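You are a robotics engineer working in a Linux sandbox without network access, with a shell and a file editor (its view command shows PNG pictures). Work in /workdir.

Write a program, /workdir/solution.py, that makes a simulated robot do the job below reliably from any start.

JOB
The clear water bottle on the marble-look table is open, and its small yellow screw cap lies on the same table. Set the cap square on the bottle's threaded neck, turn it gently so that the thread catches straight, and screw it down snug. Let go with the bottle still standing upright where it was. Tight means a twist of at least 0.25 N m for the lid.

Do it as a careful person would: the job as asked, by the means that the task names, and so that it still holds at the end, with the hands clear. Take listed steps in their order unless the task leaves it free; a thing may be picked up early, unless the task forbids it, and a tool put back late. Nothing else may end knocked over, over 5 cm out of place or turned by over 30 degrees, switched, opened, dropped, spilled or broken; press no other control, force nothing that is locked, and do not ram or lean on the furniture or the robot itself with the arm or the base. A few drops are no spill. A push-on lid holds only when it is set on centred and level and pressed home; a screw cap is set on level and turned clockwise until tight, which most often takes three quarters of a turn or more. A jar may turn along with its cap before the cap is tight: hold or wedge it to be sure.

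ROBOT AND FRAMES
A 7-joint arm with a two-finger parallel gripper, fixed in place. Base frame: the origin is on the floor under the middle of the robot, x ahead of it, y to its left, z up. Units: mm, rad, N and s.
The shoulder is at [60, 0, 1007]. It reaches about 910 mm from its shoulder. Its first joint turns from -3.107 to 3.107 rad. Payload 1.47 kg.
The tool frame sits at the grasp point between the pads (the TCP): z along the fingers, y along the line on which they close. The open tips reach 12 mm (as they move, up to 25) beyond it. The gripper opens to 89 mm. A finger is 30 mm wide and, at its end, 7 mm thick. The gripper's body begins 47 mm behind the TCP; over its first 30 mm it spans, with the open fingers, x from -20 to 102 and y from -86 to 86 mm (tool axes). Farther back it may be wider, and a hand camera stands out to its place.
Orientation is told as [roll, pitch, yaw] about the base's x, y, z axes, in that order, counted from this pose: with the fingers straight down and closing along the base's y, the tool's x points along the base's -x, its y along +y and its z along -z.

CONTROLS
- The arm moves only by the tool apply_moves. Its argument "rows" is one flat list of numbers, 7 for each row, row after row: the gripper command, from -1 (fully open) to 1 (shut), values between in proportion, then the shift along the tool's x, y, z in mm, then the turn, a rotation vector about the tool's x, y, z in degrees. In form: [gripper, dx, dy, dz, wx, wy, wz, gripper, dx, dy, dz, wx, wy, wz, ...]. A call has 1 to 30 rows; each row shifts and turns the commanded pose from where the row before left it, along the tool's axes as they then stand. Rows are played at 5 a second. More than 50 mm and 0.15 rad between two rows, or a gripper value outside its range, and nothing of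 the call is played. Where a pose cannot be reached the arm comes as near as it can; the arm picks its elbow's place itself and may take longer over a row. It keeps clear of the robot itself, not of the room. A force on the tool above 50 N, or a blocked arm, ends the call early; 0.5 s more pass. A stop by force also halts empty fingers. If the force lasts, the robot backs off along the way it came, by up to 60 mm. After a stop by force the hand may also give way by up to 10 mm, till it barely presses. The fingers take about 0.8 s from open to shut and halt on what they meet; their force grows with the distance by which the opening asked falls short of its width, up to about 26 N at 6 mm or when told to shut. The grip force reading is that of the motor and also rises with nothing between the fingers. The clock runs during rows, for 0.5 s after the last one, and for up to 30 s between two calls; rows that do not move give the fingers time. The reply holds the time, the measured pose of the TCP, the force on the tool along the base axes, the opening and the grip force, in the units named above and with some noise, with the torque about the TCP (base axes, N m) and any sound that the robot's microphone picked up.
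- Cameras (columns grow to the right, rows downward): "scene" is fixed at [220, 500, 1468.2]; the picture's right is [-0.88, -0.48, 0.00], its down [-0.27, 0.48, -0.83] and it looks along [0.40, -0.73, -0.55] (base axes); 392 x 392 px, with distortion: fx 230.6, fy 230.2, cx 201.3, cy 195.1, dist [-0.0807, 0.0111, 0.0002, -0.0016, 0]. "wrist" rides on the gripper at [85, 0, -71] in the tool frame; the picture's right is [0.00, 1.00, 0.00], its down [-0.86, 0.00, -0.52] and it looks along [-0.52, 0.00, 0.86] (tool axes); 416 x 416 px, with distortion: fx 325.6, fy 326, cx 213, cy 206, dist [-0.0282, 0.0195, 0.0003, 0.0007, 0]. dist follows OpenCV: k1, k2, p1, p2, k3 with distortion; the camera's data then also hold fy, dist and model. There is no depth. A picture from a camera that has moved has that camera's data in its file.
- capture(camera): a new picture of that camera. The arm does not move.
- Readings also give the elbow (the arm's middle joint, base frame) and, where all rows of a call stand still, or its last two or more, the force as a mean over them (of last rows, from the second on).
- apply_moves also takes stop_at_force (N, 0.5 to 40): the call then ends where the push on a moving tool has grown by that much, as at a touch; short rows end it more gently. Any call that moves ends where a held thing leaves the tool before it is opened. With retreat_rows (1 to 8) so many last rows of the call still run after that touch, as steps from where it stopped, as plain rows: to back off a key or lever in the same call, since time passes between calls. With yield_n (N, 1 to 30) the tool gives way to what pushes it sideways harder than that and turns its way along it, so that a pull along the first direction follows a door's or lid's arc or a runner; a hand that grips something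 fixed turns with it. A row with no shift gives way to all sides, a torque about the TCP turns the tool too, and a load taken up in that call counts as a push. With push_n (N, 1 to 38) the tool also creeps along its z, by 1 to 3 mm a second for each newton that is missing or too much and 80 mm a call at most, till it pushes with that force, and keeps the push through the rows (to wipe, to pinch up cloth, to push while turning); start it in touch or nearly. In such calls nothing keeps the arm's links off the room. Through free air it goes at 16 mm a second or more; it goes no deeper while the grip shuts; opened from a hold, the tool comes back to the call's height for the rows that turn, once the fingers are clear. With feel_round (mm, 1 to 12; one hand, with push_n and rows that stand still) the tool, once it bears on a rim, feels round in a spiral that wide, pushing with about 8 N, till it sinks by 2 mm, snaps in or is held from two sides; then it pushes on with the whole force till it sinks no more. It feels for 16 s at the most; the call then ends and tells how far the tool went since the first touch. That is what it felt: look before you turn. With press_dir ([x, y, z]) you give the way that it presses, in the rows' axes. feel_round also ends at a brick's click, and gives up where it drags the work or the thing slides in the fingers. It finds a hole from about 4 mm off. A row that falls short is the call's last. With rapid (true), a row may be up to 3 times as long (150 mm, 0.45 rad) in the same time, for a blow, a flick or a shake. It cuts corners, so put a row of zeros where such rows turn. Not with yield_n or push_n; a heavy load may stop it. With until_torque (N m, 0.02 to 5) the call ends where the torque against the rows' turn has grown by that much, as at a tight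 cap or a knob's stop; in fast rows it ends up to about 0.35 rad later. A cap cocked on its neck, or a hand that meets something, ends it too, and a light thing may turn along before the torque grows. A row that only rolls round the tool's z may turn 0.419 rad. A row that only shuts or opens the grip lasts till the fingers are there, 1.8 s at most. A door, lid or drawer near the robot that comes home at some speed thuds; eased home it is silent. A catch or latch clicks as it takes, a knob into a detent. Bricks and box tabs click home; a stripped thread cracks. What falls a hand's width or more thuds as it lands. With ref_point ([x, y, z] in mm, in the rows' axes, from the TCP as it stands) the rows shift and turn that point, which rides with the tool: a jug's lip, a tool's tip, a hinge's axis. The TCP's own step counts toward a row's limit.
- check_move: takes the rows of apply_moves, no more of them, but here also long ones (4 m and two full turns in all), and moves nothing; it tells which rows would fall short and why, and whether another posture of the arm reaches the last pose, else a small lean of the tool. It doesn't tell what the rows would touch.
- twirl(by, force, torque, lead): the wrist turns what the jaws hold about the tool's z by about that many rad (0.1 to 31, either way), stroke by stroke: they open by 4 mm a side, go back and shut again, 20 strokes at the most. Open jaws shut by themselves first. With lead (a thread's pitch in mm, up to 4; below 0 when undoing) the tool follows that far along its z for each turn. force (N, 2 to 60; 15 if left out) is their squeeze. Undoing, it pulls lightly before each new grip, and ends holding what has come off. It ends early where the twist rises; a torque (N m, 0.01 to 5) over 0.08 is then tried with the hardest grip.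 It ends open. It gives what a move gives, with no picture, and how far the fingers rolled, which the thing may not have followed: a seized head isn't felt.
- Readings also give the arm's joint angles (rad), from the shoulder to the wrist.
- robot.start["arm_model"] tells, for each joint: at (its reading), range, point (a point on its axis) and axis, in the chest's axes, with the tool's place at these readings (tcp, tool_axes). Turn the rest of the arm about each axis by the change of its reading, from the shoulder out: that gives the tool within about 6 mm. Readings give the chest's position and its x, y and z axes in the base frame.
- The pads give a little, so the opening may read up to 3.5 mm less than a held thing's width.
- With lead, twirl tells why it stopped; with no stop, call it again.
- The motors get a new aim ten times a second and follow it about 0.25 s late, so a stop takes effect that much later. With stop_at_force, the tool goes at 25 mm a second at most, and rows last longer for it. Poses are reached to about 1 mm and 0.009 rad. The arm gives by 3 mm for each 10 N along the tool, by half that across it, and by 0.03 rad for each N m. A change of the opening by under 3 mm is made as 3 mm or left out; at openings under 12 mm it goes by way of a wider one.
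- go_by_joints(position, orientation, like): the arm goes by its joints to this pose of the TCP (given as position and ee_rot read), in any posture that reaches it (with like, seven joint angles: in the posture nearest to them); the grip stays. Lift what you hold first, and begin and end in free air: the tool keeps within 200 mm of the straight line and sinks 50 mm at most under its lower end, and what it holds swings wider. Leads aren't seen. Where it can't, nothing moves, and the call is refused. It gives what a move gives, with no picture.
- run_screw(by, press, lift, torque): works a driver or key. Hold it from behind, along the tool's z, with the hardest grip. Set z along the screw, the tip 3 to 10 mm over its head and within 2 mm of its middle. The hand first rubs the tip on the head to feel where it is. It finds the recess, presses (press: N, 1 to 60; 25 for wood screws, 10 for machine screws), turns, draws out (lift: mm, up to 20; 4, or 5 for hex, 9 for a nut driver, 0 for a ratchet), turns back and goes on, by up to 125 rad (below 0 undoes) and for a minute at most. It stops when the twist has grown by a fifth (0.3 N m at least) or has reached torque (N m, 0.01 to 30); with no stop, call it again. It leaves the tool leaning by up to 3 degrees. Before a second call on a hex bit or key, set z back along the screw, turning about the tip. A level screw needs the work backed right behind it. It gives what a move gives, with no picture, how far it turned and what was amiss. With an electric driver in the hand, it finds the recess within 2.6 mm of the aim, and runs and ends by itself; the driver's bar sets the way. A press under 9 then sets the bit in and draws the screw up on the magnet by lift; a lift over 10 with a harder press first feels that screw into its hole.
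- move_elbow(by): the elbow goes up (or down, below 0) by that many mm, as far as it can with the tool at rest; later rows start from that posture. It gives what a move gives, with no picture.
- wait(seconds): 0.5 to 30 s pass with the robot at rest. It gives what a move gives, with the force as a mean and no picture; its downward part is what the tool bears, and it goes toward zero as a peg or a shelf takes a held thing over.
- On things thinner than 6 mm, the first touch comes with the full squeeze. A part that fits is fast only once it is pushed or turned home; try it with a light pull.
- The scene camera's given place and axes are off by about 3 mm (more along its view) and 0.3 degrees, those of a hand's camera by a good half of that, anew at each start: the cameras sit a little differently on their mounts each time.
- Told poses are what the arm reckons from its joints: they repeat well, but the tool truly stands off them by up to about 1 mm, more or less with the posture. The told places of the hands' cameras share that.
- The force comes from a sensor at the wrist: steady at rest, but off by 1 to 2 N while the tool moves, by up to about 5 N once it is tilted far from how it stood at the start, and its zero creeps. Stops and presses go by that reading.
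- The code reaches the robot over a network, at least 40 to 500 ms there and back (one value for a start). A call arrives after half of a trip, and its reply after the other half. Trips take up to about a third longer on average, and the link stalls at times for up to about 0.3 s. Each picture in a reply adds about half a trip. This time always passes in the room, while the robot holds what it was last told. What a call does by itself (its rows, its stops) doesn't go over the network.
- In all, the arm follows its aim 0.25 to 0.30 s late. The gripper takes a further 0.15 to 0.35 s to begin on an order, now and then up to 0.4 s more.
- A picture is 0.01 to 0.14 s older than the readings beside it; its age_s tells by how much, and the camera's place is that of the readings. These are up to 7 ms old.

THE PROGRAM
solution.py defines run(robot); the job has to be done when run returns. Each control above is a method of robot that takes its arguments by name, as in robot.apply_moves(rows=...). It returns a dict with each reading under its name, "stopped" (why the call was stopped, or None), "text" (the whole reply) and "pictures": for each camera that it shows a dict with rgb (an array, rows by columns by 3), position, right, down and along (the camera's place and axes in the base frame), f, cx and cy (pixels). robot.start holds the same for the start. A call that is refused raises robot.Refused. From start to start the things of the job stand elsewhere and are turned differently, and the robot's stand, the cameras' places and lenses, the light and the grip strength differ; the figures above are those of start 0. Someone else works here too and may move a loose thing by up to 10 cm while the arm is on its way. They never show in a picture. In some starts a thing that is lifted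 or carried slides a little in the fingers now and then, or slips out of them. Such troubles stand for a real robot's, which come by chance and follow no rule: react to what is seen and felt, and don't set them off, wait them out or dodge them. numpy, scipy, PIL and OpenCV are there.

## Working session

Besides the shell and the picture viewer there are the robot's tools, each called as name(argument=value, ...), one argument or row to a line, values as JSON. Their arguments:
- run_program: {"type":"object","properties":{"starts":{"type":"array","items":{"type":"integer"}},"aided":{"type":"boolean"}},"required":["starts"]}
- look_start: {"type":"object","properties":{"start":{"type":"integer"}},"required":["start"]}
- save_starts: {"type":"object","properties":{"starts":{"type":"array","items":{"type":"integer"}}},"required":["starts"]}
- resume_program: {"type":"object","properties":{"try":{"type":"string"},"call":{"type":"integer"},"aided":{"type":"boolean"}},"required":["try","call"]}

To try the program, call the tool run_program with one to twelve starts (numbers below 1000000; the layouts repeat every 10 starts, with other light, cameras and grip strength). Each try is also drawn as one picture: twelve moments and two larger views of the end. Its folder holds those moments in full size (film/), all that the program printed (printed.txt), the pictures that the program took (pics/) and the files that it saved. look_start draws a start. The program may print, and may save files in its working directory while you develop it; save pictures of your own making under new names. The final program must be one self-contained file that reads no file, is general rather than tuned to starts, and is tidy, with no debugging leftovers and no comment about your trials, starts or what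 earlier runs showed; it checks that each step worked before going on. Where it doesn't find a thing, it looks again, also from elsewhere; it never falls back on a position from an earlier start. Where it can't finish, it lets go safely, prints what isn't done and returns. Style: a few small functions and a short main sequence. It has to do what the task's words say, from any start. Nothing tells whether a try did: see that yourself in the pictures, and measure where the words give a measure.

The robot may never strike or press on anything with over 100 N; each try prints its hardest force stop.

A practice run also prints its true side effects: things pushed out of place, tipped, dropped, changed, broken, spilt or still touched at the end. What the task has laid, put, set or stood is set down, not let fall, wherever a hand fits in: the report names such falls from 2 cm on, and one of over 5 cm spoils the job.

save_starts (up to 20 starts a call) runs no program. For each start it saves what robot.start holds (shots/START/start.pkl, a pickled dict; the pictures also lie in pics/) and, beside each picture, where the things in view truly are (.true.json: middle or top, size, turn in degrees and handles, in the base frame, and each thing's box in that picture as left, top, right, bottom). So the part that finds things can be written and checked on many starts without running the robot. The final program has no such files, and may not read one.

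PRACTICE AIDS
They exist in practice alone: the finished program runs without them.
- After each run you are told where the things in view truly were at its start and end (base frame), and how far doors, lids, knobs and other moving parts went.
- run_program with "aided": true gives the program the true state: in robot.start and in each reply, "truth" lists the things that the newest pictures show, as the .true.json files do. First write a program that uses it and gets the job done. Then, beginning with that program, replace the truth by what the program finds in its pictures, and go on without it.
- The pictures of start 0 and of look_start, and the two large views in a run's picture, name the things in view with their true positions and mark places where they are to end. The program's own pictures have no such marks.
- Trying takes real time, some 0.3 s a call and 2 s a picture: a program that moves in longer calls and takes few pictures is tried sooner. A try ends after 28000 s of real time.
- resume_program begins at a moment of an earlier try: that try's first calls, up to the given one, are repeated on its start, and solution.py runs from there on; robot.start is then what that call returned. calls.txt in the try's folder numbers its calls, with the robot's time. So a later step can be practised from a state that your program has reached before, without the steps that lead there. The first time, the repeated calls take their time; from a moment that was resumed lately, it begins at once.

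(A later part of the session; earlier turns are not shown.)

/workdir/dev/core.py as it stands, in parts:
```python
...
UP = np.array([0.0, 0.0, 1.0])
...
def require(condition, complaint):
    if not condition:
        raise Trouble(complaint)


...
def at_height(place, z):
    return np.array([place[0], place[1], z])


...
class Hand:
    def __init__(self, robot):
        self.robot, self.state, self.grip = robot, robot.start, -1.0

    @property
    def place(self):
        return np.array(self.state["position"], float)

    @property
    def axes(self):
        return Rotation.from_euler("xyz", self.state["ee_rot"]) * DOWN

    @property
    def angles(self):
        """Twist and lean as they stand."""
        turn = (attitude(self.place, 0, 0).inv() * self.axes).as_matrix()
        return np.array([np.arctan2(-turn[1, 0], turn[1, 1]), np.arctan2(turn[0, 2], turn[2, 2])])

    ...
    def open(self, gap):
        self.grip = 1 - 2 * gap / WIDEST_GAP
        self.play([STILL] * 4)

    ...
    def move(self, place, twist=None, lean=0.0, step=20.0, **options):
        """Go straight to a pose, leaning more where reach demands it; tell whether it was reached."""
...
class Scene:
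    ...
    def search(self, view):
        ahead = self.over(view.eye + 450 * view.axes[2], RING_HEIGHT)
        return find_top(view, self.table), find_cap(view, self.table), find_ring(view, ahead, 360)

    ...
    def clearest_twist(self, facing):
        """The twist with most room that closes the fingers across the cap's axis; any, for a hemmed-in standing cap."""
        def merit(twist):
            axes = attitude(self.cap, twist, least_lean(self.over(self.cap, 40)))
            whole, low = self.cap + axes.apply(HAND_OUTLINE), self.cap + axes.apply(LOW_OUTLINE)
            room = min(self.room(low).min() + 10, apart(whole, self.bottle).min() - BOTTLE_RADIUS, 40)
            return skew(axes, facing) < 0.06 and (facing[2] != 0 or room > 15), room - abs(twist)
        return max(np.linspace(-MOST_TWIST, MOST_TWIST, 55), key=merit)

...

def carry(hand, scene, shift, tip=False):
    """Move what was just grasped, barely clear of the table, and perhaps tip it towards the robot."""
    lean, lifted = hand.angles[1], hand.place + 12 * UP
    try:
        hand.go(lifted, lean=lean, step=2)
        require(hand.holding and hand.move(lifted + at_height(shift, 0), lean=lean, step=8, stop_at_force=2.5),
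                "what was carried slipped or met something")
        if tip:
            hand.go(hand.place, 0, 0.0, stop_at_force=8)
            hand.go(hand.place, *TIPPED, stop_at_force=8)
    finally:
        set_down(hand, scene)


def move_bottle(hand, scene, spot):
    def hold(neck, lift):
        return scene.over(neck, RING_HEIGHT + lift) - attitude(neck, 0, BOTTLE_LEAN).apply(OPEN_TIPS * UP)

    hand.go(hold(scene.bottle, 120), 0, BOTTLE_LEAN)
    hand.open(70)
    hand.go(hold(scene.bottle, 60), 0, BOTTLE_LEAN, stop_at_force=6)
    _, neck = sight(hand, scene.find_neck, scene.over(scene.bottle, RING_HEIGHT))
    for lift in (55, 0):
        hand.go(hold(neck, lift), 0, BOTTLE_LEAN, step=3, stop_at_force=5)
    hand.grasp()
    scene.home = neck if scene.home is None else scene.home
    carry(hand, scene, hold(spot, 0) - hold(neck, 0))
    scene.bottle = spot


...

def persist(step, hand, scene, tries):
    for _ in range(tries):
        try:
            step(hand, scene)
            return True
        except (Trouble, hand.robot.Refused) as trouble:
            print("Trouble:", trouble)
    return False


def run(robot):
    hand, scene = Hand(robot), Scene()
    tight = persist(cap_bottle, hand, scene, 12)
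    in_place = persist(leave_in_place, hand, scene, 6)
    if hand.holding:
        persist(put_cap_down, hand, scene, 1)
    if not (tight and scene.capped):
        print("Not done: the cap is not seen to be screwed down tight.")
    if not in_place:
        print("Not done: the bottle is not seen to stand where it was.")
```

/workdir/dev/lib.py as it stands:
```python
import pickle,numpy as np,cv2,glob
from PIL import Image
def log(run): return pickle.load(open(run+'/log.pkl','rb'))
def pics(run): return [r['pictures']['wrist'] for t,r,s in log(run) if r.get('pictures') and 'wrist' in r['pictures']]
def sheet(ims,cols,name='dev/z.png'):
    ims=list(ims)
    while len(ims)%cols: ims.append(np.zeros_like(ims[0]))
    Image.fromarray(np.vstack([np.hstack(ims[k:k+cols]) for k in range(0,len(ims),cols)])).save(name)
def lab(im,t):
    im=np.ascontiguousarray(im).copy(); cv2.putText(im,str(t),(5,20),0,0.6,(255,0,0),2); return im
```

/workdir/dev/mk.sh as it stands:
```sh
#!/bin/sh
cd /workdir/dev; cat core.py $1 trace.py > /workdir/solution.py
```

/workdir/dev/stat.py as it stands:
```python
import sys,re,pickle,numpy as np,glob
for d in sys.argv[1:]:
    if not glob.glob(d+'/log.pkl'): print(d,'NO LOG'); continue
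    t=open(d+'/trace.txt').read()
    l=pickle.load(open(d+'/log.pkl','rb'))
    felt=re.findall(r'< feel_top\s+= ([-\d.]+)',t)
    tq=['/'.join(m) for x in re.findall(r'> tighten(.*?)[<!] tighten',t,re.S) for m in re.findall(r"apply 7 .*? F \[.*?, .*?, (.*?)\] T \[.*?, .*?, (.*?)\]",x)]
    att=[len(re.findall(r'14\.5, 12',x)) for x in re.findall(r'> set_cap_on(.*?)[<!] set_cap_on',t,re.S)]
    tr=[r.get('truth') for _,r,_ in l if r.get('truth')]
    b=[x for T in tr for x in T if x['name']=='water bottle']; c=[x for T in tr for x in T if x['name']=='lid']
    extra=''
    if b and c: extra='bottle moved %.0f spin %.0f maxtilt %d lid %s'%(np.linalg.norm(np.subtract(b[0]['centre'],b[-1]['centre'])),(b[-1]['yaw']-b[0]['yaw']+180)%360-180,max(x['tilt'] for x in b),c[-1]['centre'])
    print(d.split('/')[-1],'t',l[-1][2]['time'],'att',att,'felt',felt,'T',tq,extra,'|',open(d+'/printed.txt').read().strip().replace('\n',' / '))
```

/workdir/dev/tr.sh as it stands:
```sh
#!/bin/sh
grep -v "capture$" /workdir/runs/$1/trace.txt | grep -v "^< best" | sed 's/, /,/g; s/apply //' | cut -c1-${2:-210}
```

```bash
cd /workdir; python - <<'E'
p='dev/core.py'; s=open(p).read()
def rep(a,b):
    global s
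    assert s.count(a)==1,a
    s=s.replace(a,b)
rep('''    @property
    def holding(self):''','''    @property
    def load(self):
        return -self.state["wrist_force"][2]

    @property
    def holding(self):''')
rep('''def carry(hand, scene, shift, tip=False):''','''def carry(hand, scene, shift, heavy=False, tip=False):''')
rep('''    lean, lifted = hand.angles[1], hand.place + 12 * UP
''','''    lean, lifted, idle = hand.angles[1], hand.place + 12 * UP, hand.load
''')
rep('''        require(hand.holding and hand.move(lifted + at_height(shift, 0), lean=lean, step=8, stop_at_force=2.5),
''','''        require(hand.holding and (not heavy or hand.load > idle + 1.5), "what was lifted slid in the fingers")
        require(hand.move(lifted + at_height(shift, 0), lean=lean, step=8, stop_at_force=2.5),
''')
rep("carry(hand, scene, hold(spot, 0) - hold(neck, 0))","carry(hand, scene, hold(spot, 0) - hold(neck, 0), heavy=True)")
rep("def persist(step, hand, scene, tries):","def persist(step, hand, scene, tries=12):")
rep("persist(cap_bottle, hand, scene, 12)","persist(cap_bottle, hand, scene)")
rep("persist(leave_in_place, hand, scene, 6)","persist(leave_in_place, hand, scene)")
rep("persist(put_cap_down, hand, scene, 1)","persist(put_cap_down, hand, scene, tries=1)")
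rep('''"""The twist with most room that closes the fingers across the cap's axis; any, for a hemmed-in standing cap."""''',
 '''"""The twist with most room; it closes the fingers across the cap's axis, unless the cap stands hemmed in."""''')
open(p,'w').write(s)
E
awk 'length>120{print FILENAME": "FNR": "length}' dev/core.py; python -m pyflakes dev/core.py 2>&1 | head; diff dev/core_v8.py dev/core.py
python - <<'E'
# weight felt on the lift in earlier traced runs
import glob,re
for f in sorted(glob.glob('/workdir/runs/*/trace.txt')):
    L=open(f).read().split('\n')
    for i,l in enumerate(L):
        if l.startswith('> carry') and any(x.startswith('> move_bottle') for x in L[max(0,i-30):i]) and not any(x.startswith('> grasp_cap') for x in L[max(0,i-22):i]):
            g=lambda l: float(re.search(r' F \[[^,]*,[^,]*, ?([-\d.]+)\]',l).group(1))
            try:
                a=next(x for x in reversed(L[:i]) if ' F [' in x); b=next(x for x in L[i:] if ' F [' in x)
                print(round(g(a)-g(b),1),end=' ')
            except Exception as e: pass
E
dev/mk.sh
```

```text
python3.13: No module named pyflakes
38a39
> CLEAR_Z, SWING_Z = 1150.0, 1300.0       # from these heights on the hand may move sideways, and swing freely
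97a99,103
> def skew(axes, direction):
>     """How far the fingers are from closing square across a direction."""
>     return abs(axes.apply([0, 1, 0]) @ direction)
> 
> 
131a138,141
>     def load(self):
>         return -self.state["wrist_force"][2]
> 
>     @property
133c143
<         return self.grip == 1 and 20 < self.state["grip_width"] < 35 and self.state["gripper_force"] > 8
---
>         return self.grip == 1 and 9 < self.state["grip_width"] < 35 and self.state["gripper_force"] > 8
191a202,208
>     def withdraw(self):
>         """Rise high enough to swing, drawing in for the last part if the hand is far out."""
>         self.rise(CLEAR_Z, step=25)
>         if self.place[2] < SWING_Z - 5:
>             out = min(apart(self.place, SHOULDER), CAP_REACH) * level(bearing(self.place - SHOULDER))
>             self.go(at_height(SHOULDER + out, SWING_Z), lean=self.angles[1], step=25)
> 
396c413
<         """Of the twists that close the fingers across the cap's axis, the one that leaves the hand most room."""
---
>         """The twist with most room; it closes the fingers across the cap's axis, unless the cap stands hemmed in."""
401c418
<             return abs(axes.apply([0, 1, 0]) @ facing) < 0.06, room - abs(twist)
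---
>             return skew(axes, facing) < 0.06 and (facing[2] != 0 or room > 15), room - abs(twist)
423c440
<     hand.rise(1300, step=25)
---
>     hand.withdraw()
455c472
< def carry(hand, scene, shift, tip=False):
---
> def carry(hand, scene, shift, heavy=False, tip=False):
457c474
<     lean, lifted = hand.angles[1], hand.place + 12 * UP
---
>     lean, lifted, idle = hand.angles[1], hand.place + 12 * UP, hand.load
460c477,478
<         require(hand.holding and hand.move(lifted + at_height(shift, 0), lean=lean, step=8, stop_at_force=2.5),
---
>         require(hand.holding and (not heavy or hand.load > idle + 1.5), "what was lifted slid in the fingers")
>         require(hand.move(lifted + at_height(shift, 0), lean=lean, step=8, stop_at_force=2.5),
481c499
<     carry(hand, scene, hold(spot, 0) - hold(neck, 0))
---
>     carry(hand, scene, hold(spot, 0) - hold(neck, 0), heavy=True)
518c536,537
<         carry(hand, scene, spot - scene.cap, tip=stand_up or facing[2] == 0)
---
>         lay_flat = facing[2] == 0 and skew(hand.axes, facing) < 0.15
>         carry(hand, scene, spot - scene.cap, tip=stand_up or lay_flat)
651c670
< def persist(step, hand, scene, tries):
---
> def persist(step, hand, scene, tries=12):
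663,664c682,683
<     tight = persist(cap_bottle, hand, scene, 12)
<     in_place = persist(leave_in_place, hand, scene, 6)
---
>     tight = persist(cap_bottle, hand, scene)
>     in_place = persist(leave_in_place, hand, scene)
666c685
<         persist(put_cap_down, hand, scene, 1)
---
>         persist(put_cap_down, hand, scene, tries=1)
4.7 4.3 4.4 4.5 -2.0 4.6 5.2 5.0 4.5 4.7 4.4 4.5 4.1 4.5 4.3 4.7 4.3 4.4 4.2 4.5 4.2 4.2 4.7 4.9 4.5 4.6 4.1 4.2 4.7 4.8 4.2 5.0 4.9 4.3 4.8 4.0 5.0 4.2 4.3 4.3 4.4 4.5 4.7 4.4 4.7 4.4 4.5 4.5 4.6 4.2 4.4 4.1 4.2 4.6 4.3 6.7 3.8 4.4 4.7 4.7 4.6 
```

run_program(
  starts=[5441,315],
  aided=true,
)

```text
start 5441: the program ran to its end; ended at 326 s after 162 calls; force stops 0; side effects: none; picture: runs/054_start5441/film.png
truly, at the start (base frame, mm): water bottle middle [662.0, 392.0, 986.0], turned -17.0 degrees
truly, at the end (base frame, mm): water bottle middle [665.0, 392.0, 986.0], turned -19.0 degrees
Trouble: what was carried slipped or met something
The cap is tightened to 0.35 N m.

start 315: the program ran to its end; ended at 246 s after 118 calls; force stops 0; side effects: none; picture: runs/054_start315/film.png
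truly, at the start (base frame, mm): water bottle middle [575.0, 494.0, 986.0], turned -155.0 degrees
truly, at the end (base frame, mm): water bottle middle [576.0, 494.0, 986.0], turned -172.0 degrees
The cap is tightened to 0.33 N m.
```

```bash
cd /workdir; dev/tr.sh 054_start5441 230 | grep -n -B12 -A14 "^! carry" | head -60; python dev/stat.py runs/054_*
```

```text
31-  18 4  t 36.2 [650.8,385.6,1093.2] [0.009,0.749,-2.56] j7 0.045 F [-0.2,-1.0,-0.1] T [0.2,-0.05,0.07] w 26.3 20.3 
32-        truth [('water',[661.0,392.0,987.0],-17.0,0),('lid',[672.0,177.0,886.0],-45.0,0)]
33-> carry (.,.,[-159.91,-98.13,0.0])
34-  19 8  t 38.4 [650.7,385.6,1105.3] [-0.004,0.745,-2.567] j7 0.037 F [-0.2,-0.3,-4.4] T [0.1,-0.02,0.04] w 26.3 21.5 
35-        truth [('water',[661.0,393.0,999.0],-17.0,0),('lid',[672.0,177.0,886.0],-45.0,0)]
36-  20 25 {'stop_at_force': 2.5} t 39.7 [643.7,381.0,1107.4] [-0.003,0.749,-2.568] j7 0.035 F [-0.1,-0.4,-0.2] T [0.14,-0.04,0.06] w 26.3 0.2 stopped in row 2: the force on the tool changed by as much as was asked; the commanded pos
37-        truth [('water',[654.0,388.0,986.0],-16.0,0),('lid',[672.0,177.0,886.0],-45.0,0)]
38-> set_down (.,.)
39-  21 4  t 41.8 [643.5,381.5,1105.5] [-0.004,0.749,-2.561] j7 0.019 F [0.0,-0.3,0.0] T [0.11,-0.01,0.06] w 69.5 0.0 
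40-        truth [('water',[654.0,388.0,986.0],-15.0,0),('lid',[672.0,177.0,886.0],-45.0,0)]
41-  22 6  t 43.6 [643.5,381.6,1162.9] [0.009,0.749,-2.56] j7 0.037 F [0.0,-0.3,0.1] T [0.11,-0.01,0.05] w 69.5 0.0 
42-< set_down  = None
43:! carry Trouble('what was carried slipped or met something')
44-! move_bottle Trouble('what was carried slipped or met something')
45-! cap_bottle Trouble('what was carried slipped or met something')
46-> cap_bottle (.,.)
47-  23 7  t 45.7 [637.5,377.8,1300.1] [-0.002,0.75,-2.561] j7 0.017 F [0.0,-0.2,0.0] T [0.1,-0.01,0.05] w 69.5 0.0 
48-        truth [('water',[654.0,388.0,986.0],-15.0,0)]
49-  24 4  t 47.5 [637.4,377.7,1300.4] [-0.002,0.752,-2.56] j7 0.017 F [-0.3,-0.2,0.0] T [0.1,-0.04,0.03] w 88.6 0.0 
50-  25 go_by 0  t 50.2 [197.9,354.7,1400.1] [0.002,0.869,-1.941] j7 -0.016 F [0.2,0.1,0.1] T [0.07,-0.01,0.02] w 88.6 0.1 
51-< find_table ((.)) = None
52-  27 go_by 0  t 52.6 [324.1,272.7,1399.7] [-0.004,0.867,-2.342] j7 -0.012 F [-0.1,-0.4,-0.3] T [0.15,-0.05,0.04] w 88.6 0.0 
53-< find_table ((.,.)) = None
54-  29 go_by 0  t 54.2 [410.0,148.4,1399.6] [-0.008,0.869,-2.749] j7 -0.003 F [-0.1,-0.3,0.3] T [0.1,0.01,0.08] w 88.6 0.0 
55-< find_table ((.,.,.)) = 881.054
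56-< find_cap (.,1084.354,0.6) = None
57-< find_cap (.,881.054) = None
054_start315 t 246.0 att [1] felt ['7.3', '10.0'] T ['40.4/0.18', '41.3/0.27', '42.1/0.33'] bottle moved 1 spin -17 maxtilt 1 lid [576.0, 494.0, 1090.0] | The cap is tightened to 0.33 N m.
054_start5441 t 326.2 att [2] felt ['7.1', '7.9', '9.9'] T ['40.5/0.23', '42.1/0.35'] bottle moved 3 spin -2 maxtilt 1 lid [665.0, 392.0, 1090.0] | Trouble: what was carried slipped or met something / The cap is tightened to 0.35 N m.
```

```bash
cd /workdir; cp dev/core.py dev/core_v10.py; cp dev/core.py solution.py; cmp dev/core.py solution.py && echo same
```

```text
same
```

run_program(
  starts=[9100,9101,9102,9103,9104,9105,9106,9107,9108,9109,9111,9115],
)

```text
start 9100: the program ran to its end; ended at 150 s after 80 calls; force stops 0; side effects: none; picture: runs/055_start9100/film.png
truly, at the start (base frame, mm): water bottle middle [470.0, 229.0, 986.0], turned -107.0 degrees
truly, at the end (base frame, mm): water bottle middle [470.0, 229.0, 986.0], turned -119.0 degrees; lid middle [470.0, 229.0, 1090.0], turned -120.0 degrees
The cap is tightened to 0.33 N m.

start 9101: the program ran to its end; ended at 240 s after 118 calls; force stops 0; side effects: none; picture: runs/055_start9101/film.png
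truly, at the start (base frame, mm): water bottle middle [662.0, 392.0, 986.0], turned -17.0 degrees
truly, at the end (base frame, mm): water bottle middle [663.0, 392.0, 986.0], turned -20.0 degrees
The cap is tightened to 0.32 N m.

start 9102: the program ran to its end; ended at 152 s after 81 calls; force stops 0; side effects: none; picture: runs/055_start9102/film.png
truly, at the start (base frame, mm): water bottle middle [401.0, 223.0, 986.0], turned -176.0 degrees
truly, at the end (base frame, mm): water bottle middle [401.0, 224.0, 986.0], turned 176.0 degrees; lid middle [401.0, 224.0, 1090.0], turned -113.0 degrees
The cap is tightened to 0.33 N m.

start 9103: the program ran to its end; ended at 162 s after 81 calls; force stops 0; side effects: none; picture: runs/055_start9103/film.png
truly, at the start (base frame, mm): water bottle middle [542.0, 268.0, 986.0], turned 168.0 degrees
truly, at the end (base frame, mm): water bottle middle [540.0, 267.0, 986.0], turned 162.0 degrees; lid middle [540.0, 267.0, 1090.0], turned -112.0 degrees
The cap is tightened to 0.31 N m.

start 9104: the program ran to its end; ended at 155 s after 82 calls; force stops 0; side effects: none; picture: runs/055_start9104/film.png
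truly, at the start (base frame, mm): water bottle middle [481.0, 366.0, 986.0], turned -135.0 degrees; lid middle [636.0, 283.0, 886.0], turned -45.0 degrees
truly, at the end (base frame, mm): water bottle middle [481.0, 366.0, 986.0], turned -147.0 degrees; lid middle [481.0, 366.0, 1090.0], turned -101.0 degrees
The cap is tightened to 0.36 N m.

start 9105: the program ran to its end; ended at 281 s after 114 calls; force stops 0; side effects: none; picture: runs/055_start9105/film.png
truly, at the start (base frame, mm): water bottle middle [575.0, 494.0, 986.0], turned -155.0 degrees
truly, at the end (base frame, mm): water bottle middle [575.0, 497.0, 986.0], turned -169.0 degrees
The cap is tightened to 0.33 N m.

start 9106: the program ran to its end; ended at 146 s after 80 calls; force stops 0; side effects: none; picture: runs/055_start9106/film.png
truly, at the start (base frame, mm): water bottle middle [339.0, 410.0, 986.0], turned 165.0 degrees
truly, at the end (base frame, mm): water bottle middle [341.0, 411.0, 986.0], turned 160.0 degrees; lid middle [341.0, 411.0, 1090.0], turned -87.0 degrees
The cap is tightened to 0.31 N m.

start 9107: the program ran to its end; ended at 294 s after 139 calls; force stops 0; side effects: none; picture: runs/055_start9107/film.png
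truly, at the start (base frame, mm): water bottle middle [559.0, 482.0, 986.0], turned -80.0 degrees
truly, at the end (base frame, mm): water bottle middle [560.0, 482.0, 986.0], turned -86.0 degrees
Trouble: the cap slipped out
The cap is tightened to 0.33 N m.

start 9108: the program ran to its end; ended at 268 s after 115 calls; force stops 0; side effects: none; picture: runs/055_start9108/film.png
truly, at the start (base frame, mm): water bottle middle [515.0, 374.0, 986.0], turned 60.0 degrees
truly, at the end (base frame, mm): water bottle middle [515.0, 374.0, 986.0], turned 46.0 degrees; lid middle [515.0, 374.0, 1090.0], turned -113.0 degrees
The cap is tightened to 0.34 N m.

start 9109: the program ran to its end; ended at 172 s after 81 calls; force stops 0; side effects: none; picture: runs/055_start9109/film.png
truly, at the start (base frame, mm): water bottle middle [337.0, 221.0, 986.0], turned 118.0 degrees
truly, at the end (base frame, mm): water bottle middle [338.0, 221.0, 986.0], turned 105.0 degrees; lid middle [338.0, 221.0, 1090.0], turned -113.0 degrees
The cap is tightened to 0.34 N m.

start 9111: the program ran to its end; ended at 334 s after 166 calls; force stops 0; side effects: none; picture: runs/055_start9111/film.png
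truly, at the start (base frame, mm): water bottle middle [662.0, 392.0, 986.0], turned -17.0 degrees
truly, at the end (base frame, mm): water bottle middle [661.0, 391.0, 986.0], turned -27.0 degrees
Trouble: what was carried slipped or met something
Trouble: what was carried slipped or met something
The cap is tightened to 0.33 N m.

start 9115: the program ran to its end; ended at 453 s after 229 calls; force stops 0; side effects: none; picture: runs/055_start9115/film.png
truly, at the start (base frame, mm): water bottle middle [575.0, 494.0, 986.0], turned -155.0 degrees; white backing paper middle [506.0, 575.0, 884.0], its own corners [[433.0, 580.0, 885.0], [501.0, 503.0, 897.0], [579.0, 570.0, 890.0], [511.0, 648.0, 884.0]], 100% lying open; fragile sticker middle [506.0, 575.0, 884.0], its own corners [[436.0, 579.0, 885.0], [501.0, 507.0, 897.0], [576.0, 570.0, 889.0], [511.0, 645.0, 883.0]], 100% lying open; white backing paper middle [496.0, 592.0, 883.0], its own corners [[423.0, 602.0, 886.0], [486.0, 520.0, 889.0], [568.0, 582.0, 886.0], [506.0, 665.0, 885.0]], 100% lying open; fragile sticker middle [496.0, 592.0, 883.0], its own corners [[426.0, 602.0, 886.0], [486.0, 523.0, 888.0], [566.0, 583.0, 886.0], [505.0, 662.0, 885.0]], 100% lying open
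truly, at the end (base frame, mm): water bottle middle [575.0, 496.0, 986.0], turned -168.0 degrees
Trouble: what was carried slipped or met something
Trouble: what was carried slipped or met something
Trouble: what was lifted slid in the fingers
Trouble: what was carried slipped or met something
Trouble: what was carried slipped or met something
The cap is tightened to 0.35 N m.
```

```bash
cd /workdir; cat dev/tops.py; python dev/tops.py runs/055_*
```

```text
import sys,glob,json,numpy as np,cv2
from PIL import Image
sys.path.insert(0,'dev')
from lib import sheet,lab
B={0:(469,229),1:(662,392),2:(401,223),3:(542,268),4:(481,366),5:(575,494),6:(339,410),7:(559,482),8:(515,374),9:(337,221)}
ims=[]
for d in sys.argv[1:]:
    s=int(d.split('start')[1]); p=np.array([*B[s%10],1080.])
    fs=sorted(glob.glob(d+'/pics/*_wrist.json'),key=lambda f:int(f.split('/')[-1].split('_')[0]))[-3:]
    c=[]
    for f in fs:
        j=json.load(open(f)); v=np.array([j['right'],j['down'],j['along']])@(p-j['position'])
        px=np.array([j['cx'],j['cy']])+j['f']*v[:2]/v[2]
        c.append((np.abs(px-208).max(),f,px,v[2]))
    _,f,px,z=min(c,key=lambda t:t[0])
    im=np.array(Image.open(f[:-4]+'png').convert('RGB'))
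    r=int(325*45/z)
    im=cv2.getRectSubPix(im,(2*r,2*r),tuple(map(float,px)))
    ims.append(lab(cv2.resize(im,(210,210),interpolation=cv2.INTER_CUBIC),s))
sheet(ims,6 if len(ims)>12 else 4)
```

View /workdir/dev/z.png

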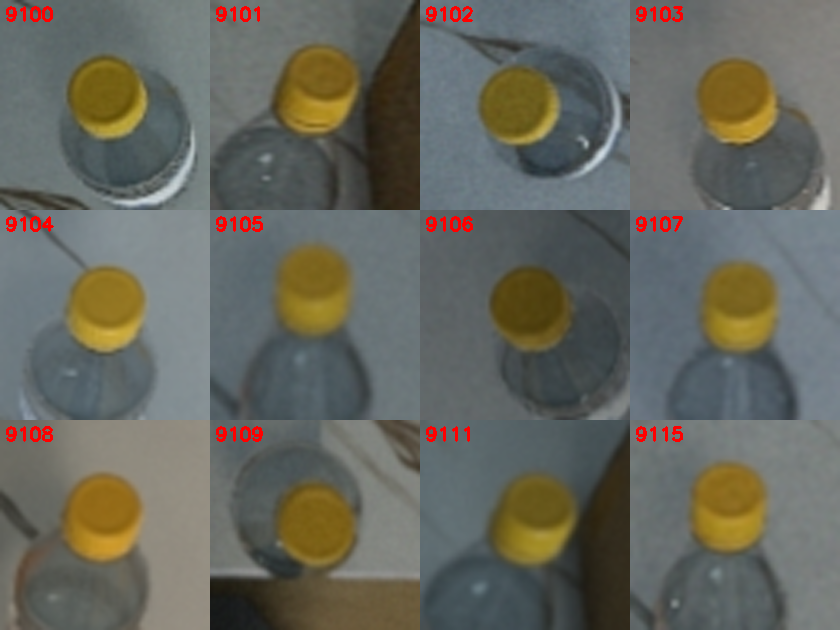

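View /workdir/runs/055_start9115/film.png

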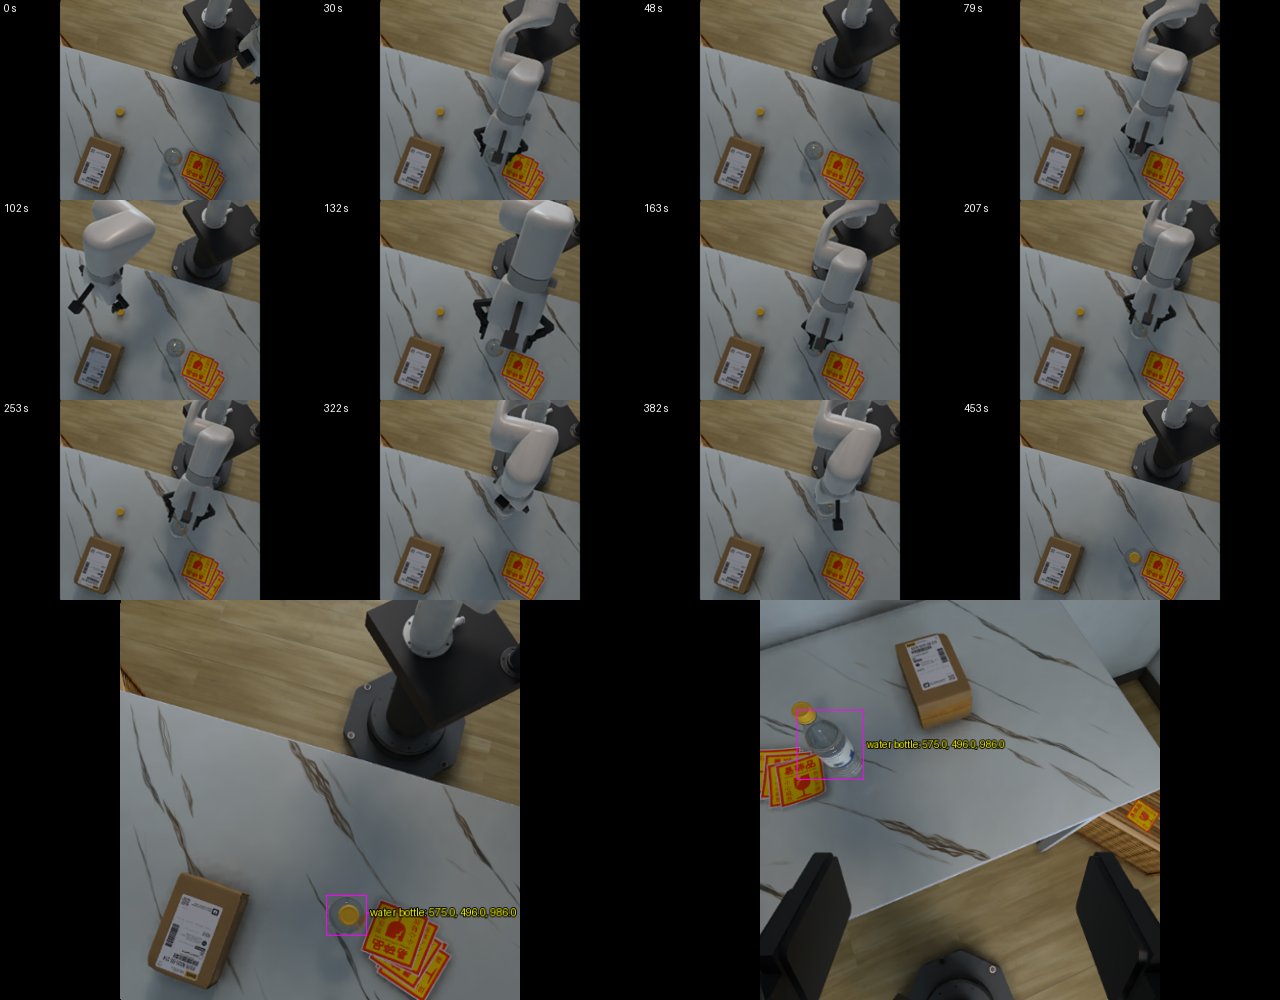

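```bash
cd /workdir; dev/mk.sh
```

```text
(no output)
```

run_program(
  starts=[9115,9111],
  aided=true,
)

```text
start 9115: the program ran to its end; ended at 638 s after 300 calls; force stops 0; side effects: none; picture: runs/056_start9115/film.png
truly, at the start (base frame, mm): water bottle middle [575.0, 494.0, 986.0], turned -155.0 degrees; white backing paper middle [506.0, 575.0, 884.0], its own corners [[433.0, 580.0, 885.0], [501.0, 503.0, 897.0], [579.0, 570.0, 890.0], [511.0, 648.0, 884.0]], 100% lying open; fragile sticker middle [506.0, 575.0, 884.0], its own corners [[436.0, 579.0, 885.0], [501.0, 507.0, 897.0], [576.0, 570.0, 889.0], [511.0, 645.0, 883.0]], 100% lying open; white backing paper middle [496.0, 592.0, 883.0], its own corners [[423.0, 602.0, 886.0], [486.0, 520.0, 889.0], [568.0, 582.0, 886.0], [506.0, 665.0, 885.0]], 100% lying open; fragile sticker middle [496.0, 592.0, 883.0], its own corners [[426.0, 602.0, 886.0], [486.0, 523.0, 888.0], [566.0, 583.0, 886.0], [505.0, 662.0, 885.0]], 100% lying open
truly, at the end (base frame, mm): water bottle middle [576.0, 496.0, 986.0], turned -175.0 degrees
Trouble: what was lifted slid in the fingers
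Trouble: what was carried slipped or met something
Trouble: stopped in row 6: the held thing left the tool; the commanded pose is now the measured one
Trouble: the cap slipped out
Trouble: stopped in row 9: the force on the tool changed by as much as was asked; the commanded pose now lies on the row's line, as far along as the tool got
The cap is tightened to 0.33 N m.

start 9111: the program ran to its end; ended at 242 s after 116 calls; force stops 0; side effects: none; picture: runs/056_start9111/film.png
truly, at the start (base frame, mm): water bottle middle [662.0, 392.0, 986.0], turned -17.0 degrees
truly, at the end (base frame, mm): water bottle middle [661.0, 390.0, 986.0], turned -25.0 degrees
The cap is tightened to 0.33 N m.
```

```bash
cd /workdir; cp dev/core.py solution.py; for r in 056_start9115 056_start9111; do echo == $r; dev/tr.sh $r 210 | grep -B2 -A7 "^> carry" | grep -v "^--" | cut -c1-200; done
```

```text
== 056_start9115
  18 4  t 36.1 [565.2,483.8,1097.5] [0.0,0.75,-2.377] j7 0.061 F [-0.2,0.3,0.1] T [0.0,0.02,0.03] w 25.5 27.5 
        truth [('water',[575.0,494.0,987.0],-155.0,0),('lid',[672.0,248.0,886.0],-45.0,0)]
> carry (.,.,[-137.91,-126.09,0.0])
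  19 8  t 38.3 [565.0,483.3,1112.2] [0.0,0.756,-2.377] j7 0.058 F [0.4,-0.3,2.6] T [0.0,-0.02,-0.02] w 25.2 27.8 
        truth [('water',[576.0,493.0,987.0],-153.0,0),('lid',[672.0,248.0,886.0],-45.0,0)]
> set_down (.,.)
  20 27 {'stop_at_force': 3} t 39.7 [564.9,483.0,1112.2] [0.0,0.759,-2.377] j7 0.058 F [0.5,0.0,0.4] T [0.02,0.0,-0.01] w 25.2 28.3 stopped in row 4: the force on the tool changed by as much as was as
  21 4  t 41.9 [564.6,483.7,1112.3] [0.004,0.751,-2.375] j7 0.061 F [0.1,0.2,0.0] T [-0.02,0.01,0.01] w 70.5 0.0 
        truth [('water',[576.0,493.0,986.0],-153.0,0),('lid',[672.0,248.0,886.0],-45.0,0)]
  22 6  t 43.7 [564.7,483.2,1165.5] [0.002,0.751,-2.375] j7 0.051 F [0.2,0.0,-0.1] T [0.02,0.0,0.01] w 70.5 0.0 
  40 4  t 77.8 [565.0,482.7,1097.2] [-0.002,0.756,-2.375] j7 0.052 F [0.2,-0.3,0.1] T [0.04,0.01,0.01] w 25.5 28.1 
        truth [('water',[576.0,493.0,987.0],-153.0,0),('lid',[672.0,248.0,886.0],-45.0,0)]
> carry (.,.,[-128.05,-125.95,0.0])
  41 8  t 80.0 [566.0,483.7,1108.5] [0.0,0.751,-2.382] j7 0.068 F [0.1,0.0,-4.3] T [-0.02,0.05,0.01] w 25.5 28.3 
        truth [('water',[576.0,493.0,998.0],-154.0,0),('lid',[672.0,248.0,886.0],-45.0,0)]
  42 24 {'stop_at_force': 2.5} t 82.4 [538.5,456.3,1109.8] [0.002,0.752,-2.382] j7 0.042 F [0.3,-0.3,-0.1] T [0.01,-0.01,0.0] w 26.8 0.9 stopped in row 6: the force on the tool changed by as much as w
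        truth [('water',[547.0,461.0,987.0],-153.0,1),('lid',[672.0,248.0,886.0],-45.0,0)]
> set_down (.,.)
  43 4  t 84.4 [538.0,456.5,1109.4] [0.002,0.754,-2.377] j7 0.035 F [0.2,0.0,0.0] T [0.0,0.03,0.03] w 69.5 0.2 
        truth [('water',[548.0,460.0,986.0],-153.0,0),('lid',[672.0,248.0,886.0],-45.0,0)]
  62 4  t 120.9 [537.1,449.5,1096.1] [0.0,0.754,-2.386] j7 0.038 F [0.3,-0.2,0.1] T [0.02,0.04,0.01] w 25.5 27.9 
        truth [('water',[548.0,460.0,987.0],-153.0,0),('lid',[672.0,248.0,886.0],-45.0,0)]
> carry (.,.,[-98.05,-95.94,0.0])
  63 8  t 123.1 [537.5,449.5,1108.0] [0.002,0.749,-2.386] j7 0.035 F [0.2,0.0,-4.3] T [-0.02,0.08,0.03] w 25.5 28.4 
        truth [('water',[548.0,460.0,998.0],-153.0,0),('lid',[672.0,248.0,886.0],-45.0,0)]
  64 19 {'stop_at_force': 2.5} t 129.5 [439.2,353.8,1107.3] [-0.004,0.754,-2.391] j7 -0.105 F [0.2,0.1,-4.2] T [-0.05,0.08,0.01] w 25.5 28.1 
        truth [('water',[450.0,365.0,998.0],-153.0,0),('lid',[672.0,248.0,886.0],-45.0,0)]
> set_down (.,.)
  65 27 {'stop_at_force': 3} t 132.8 [439.2,353.2,1096.2] [0.007,0.757,-2.382] j7 -0.103 F [0.5,-0.1,-2.5] T [0.02,0.01,0.03] w 25.5 27.2 stopped in row 14: the force on the tool changed by as much as
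        truth [('water',[451.0,364.0,987.0],-153.0,0),('lid',[672.0,248.0,886.0],-45.0,0)]
        truth [('water',[452.0,364.0,986.0],-153.0,0),('lid',[616.0,316.0,887.0],46.0,180)]
< grasp_cap  = None
> carry (.,.,[20.0,-90.0,0.0])
  127 8  t 260.5 [615.8,315.3,919.2] [0.005,0.003,-2.428] j7 -0.155 F [0.0,0.0,0.1] T [-0.01,0.0,0.0] w 31.2 27.7 
        truth [('water',[452.0,364.0,986.0],-153.0,0),('lid',[615.0,316.0,898.0],46.0,180)]
  128 13 {'stop_at_force': 2.5} t 264.9 [636.5,226.0,918.2] [0.0,0.0,-2.571] j7 -0.173 F [0.0,0.2,0.4] T [-0.03,0.02,-0.01] w 31.2 28.0 
        truth [('water',[452.0,364.0,986.0],-153.0,0),('lid',[636.0,226.0,897.0],37.0,180)]
> set_down (.,.)
  129 27 {'stop_at_force': 3} t 268.0 [636.8,226.2,907.4] [0.0,0.0,-2.571] j7 -0.173 F [0.2,0.1,1.0] T [0.0,0.01,0.0] w 31.2 27.5 stopped in row 13: the force on the tool changed by as much as was ask
        truth [('water',[452.0,364.0,986.0],-153.0,0),('lid',[636.0,226.0,887.0],37.0,180)]
        truth [('water',[452.0,364.0,986.0],-153.0,0),('lid',[636.0,227.0,887.0],37.0,180)]
< grasp_cap  = None
> carry (.,.,[-5.32,0.56,0.0])
  146 8  t 309.5 [634.9,223.8,925.1] [0.126,-0.569,0.143] j7 -2.78 F [0.1,-0.2,0.2] T [0.02,0.05,0.02] w 31.5 27.4 
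        truth [('water',[452.0,364.0,986.0],-153.0,0),('lid',[636.0,227.0,898.0],37.0,180)]
  147 2 {'stop_at_force': 2.5} t 310.5 [629.2,223.8,925.7] [0.124,-0.569,0.143] j7 -2.779 F [0.1,0.2,0.1] T [-0.03,0.04,-0.01] w 31.5 27.8 
        truth [('water',[452.0,364.0,986.0],-153.0,0),('lid',[631.0,227.0,899.0],37.0,180)]
  148 30 {'stop_at_force': 8} t 317.1 [629.4,223.9,925.7] [0.023,0.059,-2.414] j7 -0.379 F [0.2,0.1,0.4] T [-0.01,0.04,0.01] w 31.2 28.0 
        truth [('water',[452.0,364.0,986.0],-153.0,0),('lid',[640.0,233.0,902.0],-107.0,144)]
  149 5 {'stop_at_force': 8} t 318.7 [629.8,224.5,925.3] [0.004,-0.003,-2.77] j7 -0.052 F [0.2,0.1,0.3] T [-0.03,0.04,0.0] w 31.2 27.7 
        truth [('water',[452.0,364.0,986.0],-153.0,0),('lid',[675.0,239.0,887.0],-163.0,180)]
< grasp_cap  = None
> carry (.,.,[-5.79,0.96,0.0])
  168 8  t 369.1 [674.4,235.8,925.2] [0.129,-0.569,0.141] j7 -2.854 F [0.1,0.1,0.1] T [-0.01,0.05,0.0] w 32.0 27.8 
        truth [('water',[452.0,364.0,986.0],-153.0,0),('lid',[675.0,239.0,899.0],-164.0,180)]
  169 2 {'stop_at_force': 2.5} t 370.1 [668.1,236.6,924.6] [0.115,-0.571,0.15] j7 -2.826 F [0.1,-0.1,0.2] T [0.01,0.06,0.01] w 32.0 28.2 
        truth [('water',[452.0,364.0,986.0],-153.0,0),('lid',[669.0,240.0,898.0],-164.0,179)]
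  170 30 {'stop_at_force': 8} t 376.6 [667.9,236.4,925.2] [0.023,0.066,-2.41] j7 -0.461 F [0.1,0.0,0.4] T [0.0,0.03,0.0] w 32.0 27.4 
        truth [('water',[452.0,364.0,986.0],-153.0,0),('lid',[678.0,245.0,902.0],48.0,143)]
  171 5 {'stop_at_force': 8} t 378.2 [668.4,236.8,924.7] [0.003,0.0,-2.768] j7 -0.112 F [0.3,0.1,0.3] T [0.0,0.06,0.0] w 32.0 28.0 
        truth [('water',[452.0,364.0,986.0],-153.0,0),('lid',[689.0,244.0,896.0],-64.0,90)]
< grasp_cap  = None
> carry (.,.,[-9.01,-9.02,-9.3])
  189 8  t 421.7 [686.0,242.0,919.0] [0.002,0.005,-2.67] j7 -0.295 F [0.2,0.2,0.3] T [-0.02,0.03,0.01] w 31.2 27.9 
        truth [('water',[452.0,364.0,986.0],-153.0,0),('lid',[689.0,244.0,908.0],-64.0,90)]
  190 3 {'stop_at_force': 2.5} t 423.0 [677.1,232.3,918.7] [0.002,0.005,-2.679] j7 -0.305 F [0.4,0.1,0.2] T [-0.01,0.07,-0.01] w 31.2 27.8 
        truth [('water',[452.0,364.0,986.0],-153.0,0),('lid',[680.0,234.0,908.0],-65.0,90)]
  191 2 {'stop_at_force': 8} t 424.0 [677.1,232.1,918.8] [-0.005,-0.002,-2.784] j7 -0.206 F [0.2,0.1,0.4] T [-0.01,0.03,0.0] w 31.2 28.4 
        truth [('water',[452.0,364.0,986.0],-153.0,0),('lid',[680.0,234.0,908.0],-68.0,90)]
  192 11 {'stop_at_force': 8} t 426.6 [674.3,229.4,908.8] [0.019,0.815,-2.766] j7 -1.033 F [0.2,-0.2,0.5] T [-0.03,0.07,0.0] w 31.2 28.3 stopped in row 9: the force on the tool changed by as much as w
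  287 4  t 609.3 [441.2,357.0,1094.5] [0.002,0.745,-2.386] j7 -0.11 F [-0.2,-0.4,0.7] T [-0.04,0.02,-0.04] w 31.2 28.0 
        truth [('water',[452.0,367.0,987.0],-175.0,0),('lid',[452.0,367.0,1090.0],94.0,0)]
> carry (.,.,[123.77,127.11,0.0])
  288 8  t 611.5 [441.3,356.9,1106.7] [0.002,0.742,-2.384] j7 -0.108 F [-0.2,0.1,-3.8] T [-0.09,0.05,-0.02] w 31.2 28.0 
        truth [('water',[452.0,367.0,999.0],-175.0,0),('lid',[452.0,367.0,1102.0],94.0,0)]
  289 24 {'stop_at_force': 2.5} t 619.4 [565.3,483.8,1108.6] [-0.005,0.749,-2.382] j7 0.072 F [-0.4,-0.1,-3.8] T [-0.06,0.03,-0.03] w 31.2 28.3 
        truth [('water',[576.0,495.0,1001.0],-175.0,0),('lid',[576.0,494.0,1104.0],94.0,0)]
> set_down (.,.)
  290 27 {'stop_at_force': 3} t 623.2 [564.9,483.8,1094.3] [-0.007,0.751,-2.382] j7 0.079 F [-0.4,0.3,-1.9] T [-0.08,0.07,-0.03] w 31.2 27.9 stopped in row 16: the force on the tool changed by as much
        truth [('water',[575.0,495.0,987.0],-175.0,0),('lid',[575.0,494.0,1090.0],94.0,0)]
== 056_start9111
  18 4  t 35.4 [649.1,382.3,1093.4] [0.002,0.747,-2.567] j7 0.044 F [-0.2,0.3,1.1] T [-0.08,0.08,0.02] w 26.0 22.3 
        truth [('water',[662.0,392.0,987.0],-17.0,0),('lid',[672.0,177.0,886.0],-45.0,0)]
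> carry (.,.,[-154.03,-101.96,0.0])
  19 8  t 37.7 [649.2,382.3,1106.0] [0.0,0.745,-2.569] j7 0.04 F [0.5,0.1,-3.3] T [-0.07,0.18,0.03] w 25.1 22.5 
        truth [('water',[663.0,391.0,994.0],-13.0,1),('lid',[672.0,177.0,886.0],-45.0,0)]
  20 25 {'stop_at_force': 2.5} t 46.0 [494.7,279.8,1104.2] [0.0,0.745,-2.569] j7 -0.054 F [0.6,0.1,-3.2] T [-0.07,0.2,0.05] w 25.1 21.6 
        truth [('water',[508.0,288.0,992.0],-13.0,1),('lid',[672.0,177.0,886.0],-45.0,0)]
> set_down (.,.)
  21 27 {'stop_at_force': 3} t 48.3 [494.9,278.8,1099.1] [-0.005,0.747,-2.573] j7 -0.061 F [-0.2,0.2,-1.5] T [-0.02,0.08,0.0] w 25.1 22.0 stopped in row 9: the force on the tool changed by as much as 
        truth [('water',[508.0,288.0,987.0],-13.0,0),('lid',[672.0,177.0,886.0],-45.0,0)]
  103 4  t 213.4 [495.5,278.0,1093.3] [-0.005,0.756,-2.576] j7 -0.066 F [-0.2,0.6,1.2] T [-0.1,0.08,-0.01] w 31.3 21.7 
        truth [('water',[508.0,287.0,986.0],-25.0,0),('lid',[509.0,287.0,1090.0],-110.0,0)]
> carry (.,.,[154.12,104.59,0.0])
  104 8  t 215.6 [496.2,277.9,1105.4] [-0.005,0.754,-2.576] j7 -0.065 F [0.1,0.2,-3.4] T [-0.08,0.11,0.0] w 31.3 22.6 
        truth [('water',[509.0,287.0,998.0],-25.0,0),('lid',[509.0,287.0,1102.0],-110.0,0)]
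  105 25 {'stop_at_force': 2.5} t 224.7 [648.6,381.4,1104.9] [0.004,0.754,-2.571] j7 0.056 F [0.0,-0.1,-3.2] T [-0.07,0.13,0.03] w 31.3 22.1 
        truth [('water',[662.0,390.0,998.0],-25.0,0),('lid',[662.0,390.0,1102.0],-110.0,0)]
> set_down (.,.)
  106 27 {'stop_at_force': 3} t 228.0 [648.4,381.5,1093.2] [-0.005,0.754,-2.567] j7 0.038 F [0.0,-0.1,-1.6] T [-0.04,0.09,0.04] w 31.3 21.8 stopped in row 14: the force on the tool changed by as much 
        truth [('water',[661.0,390.0,987.0],-25.0,0),('lid',[661.0,390.0,1090.0],-110.0,0)]
```

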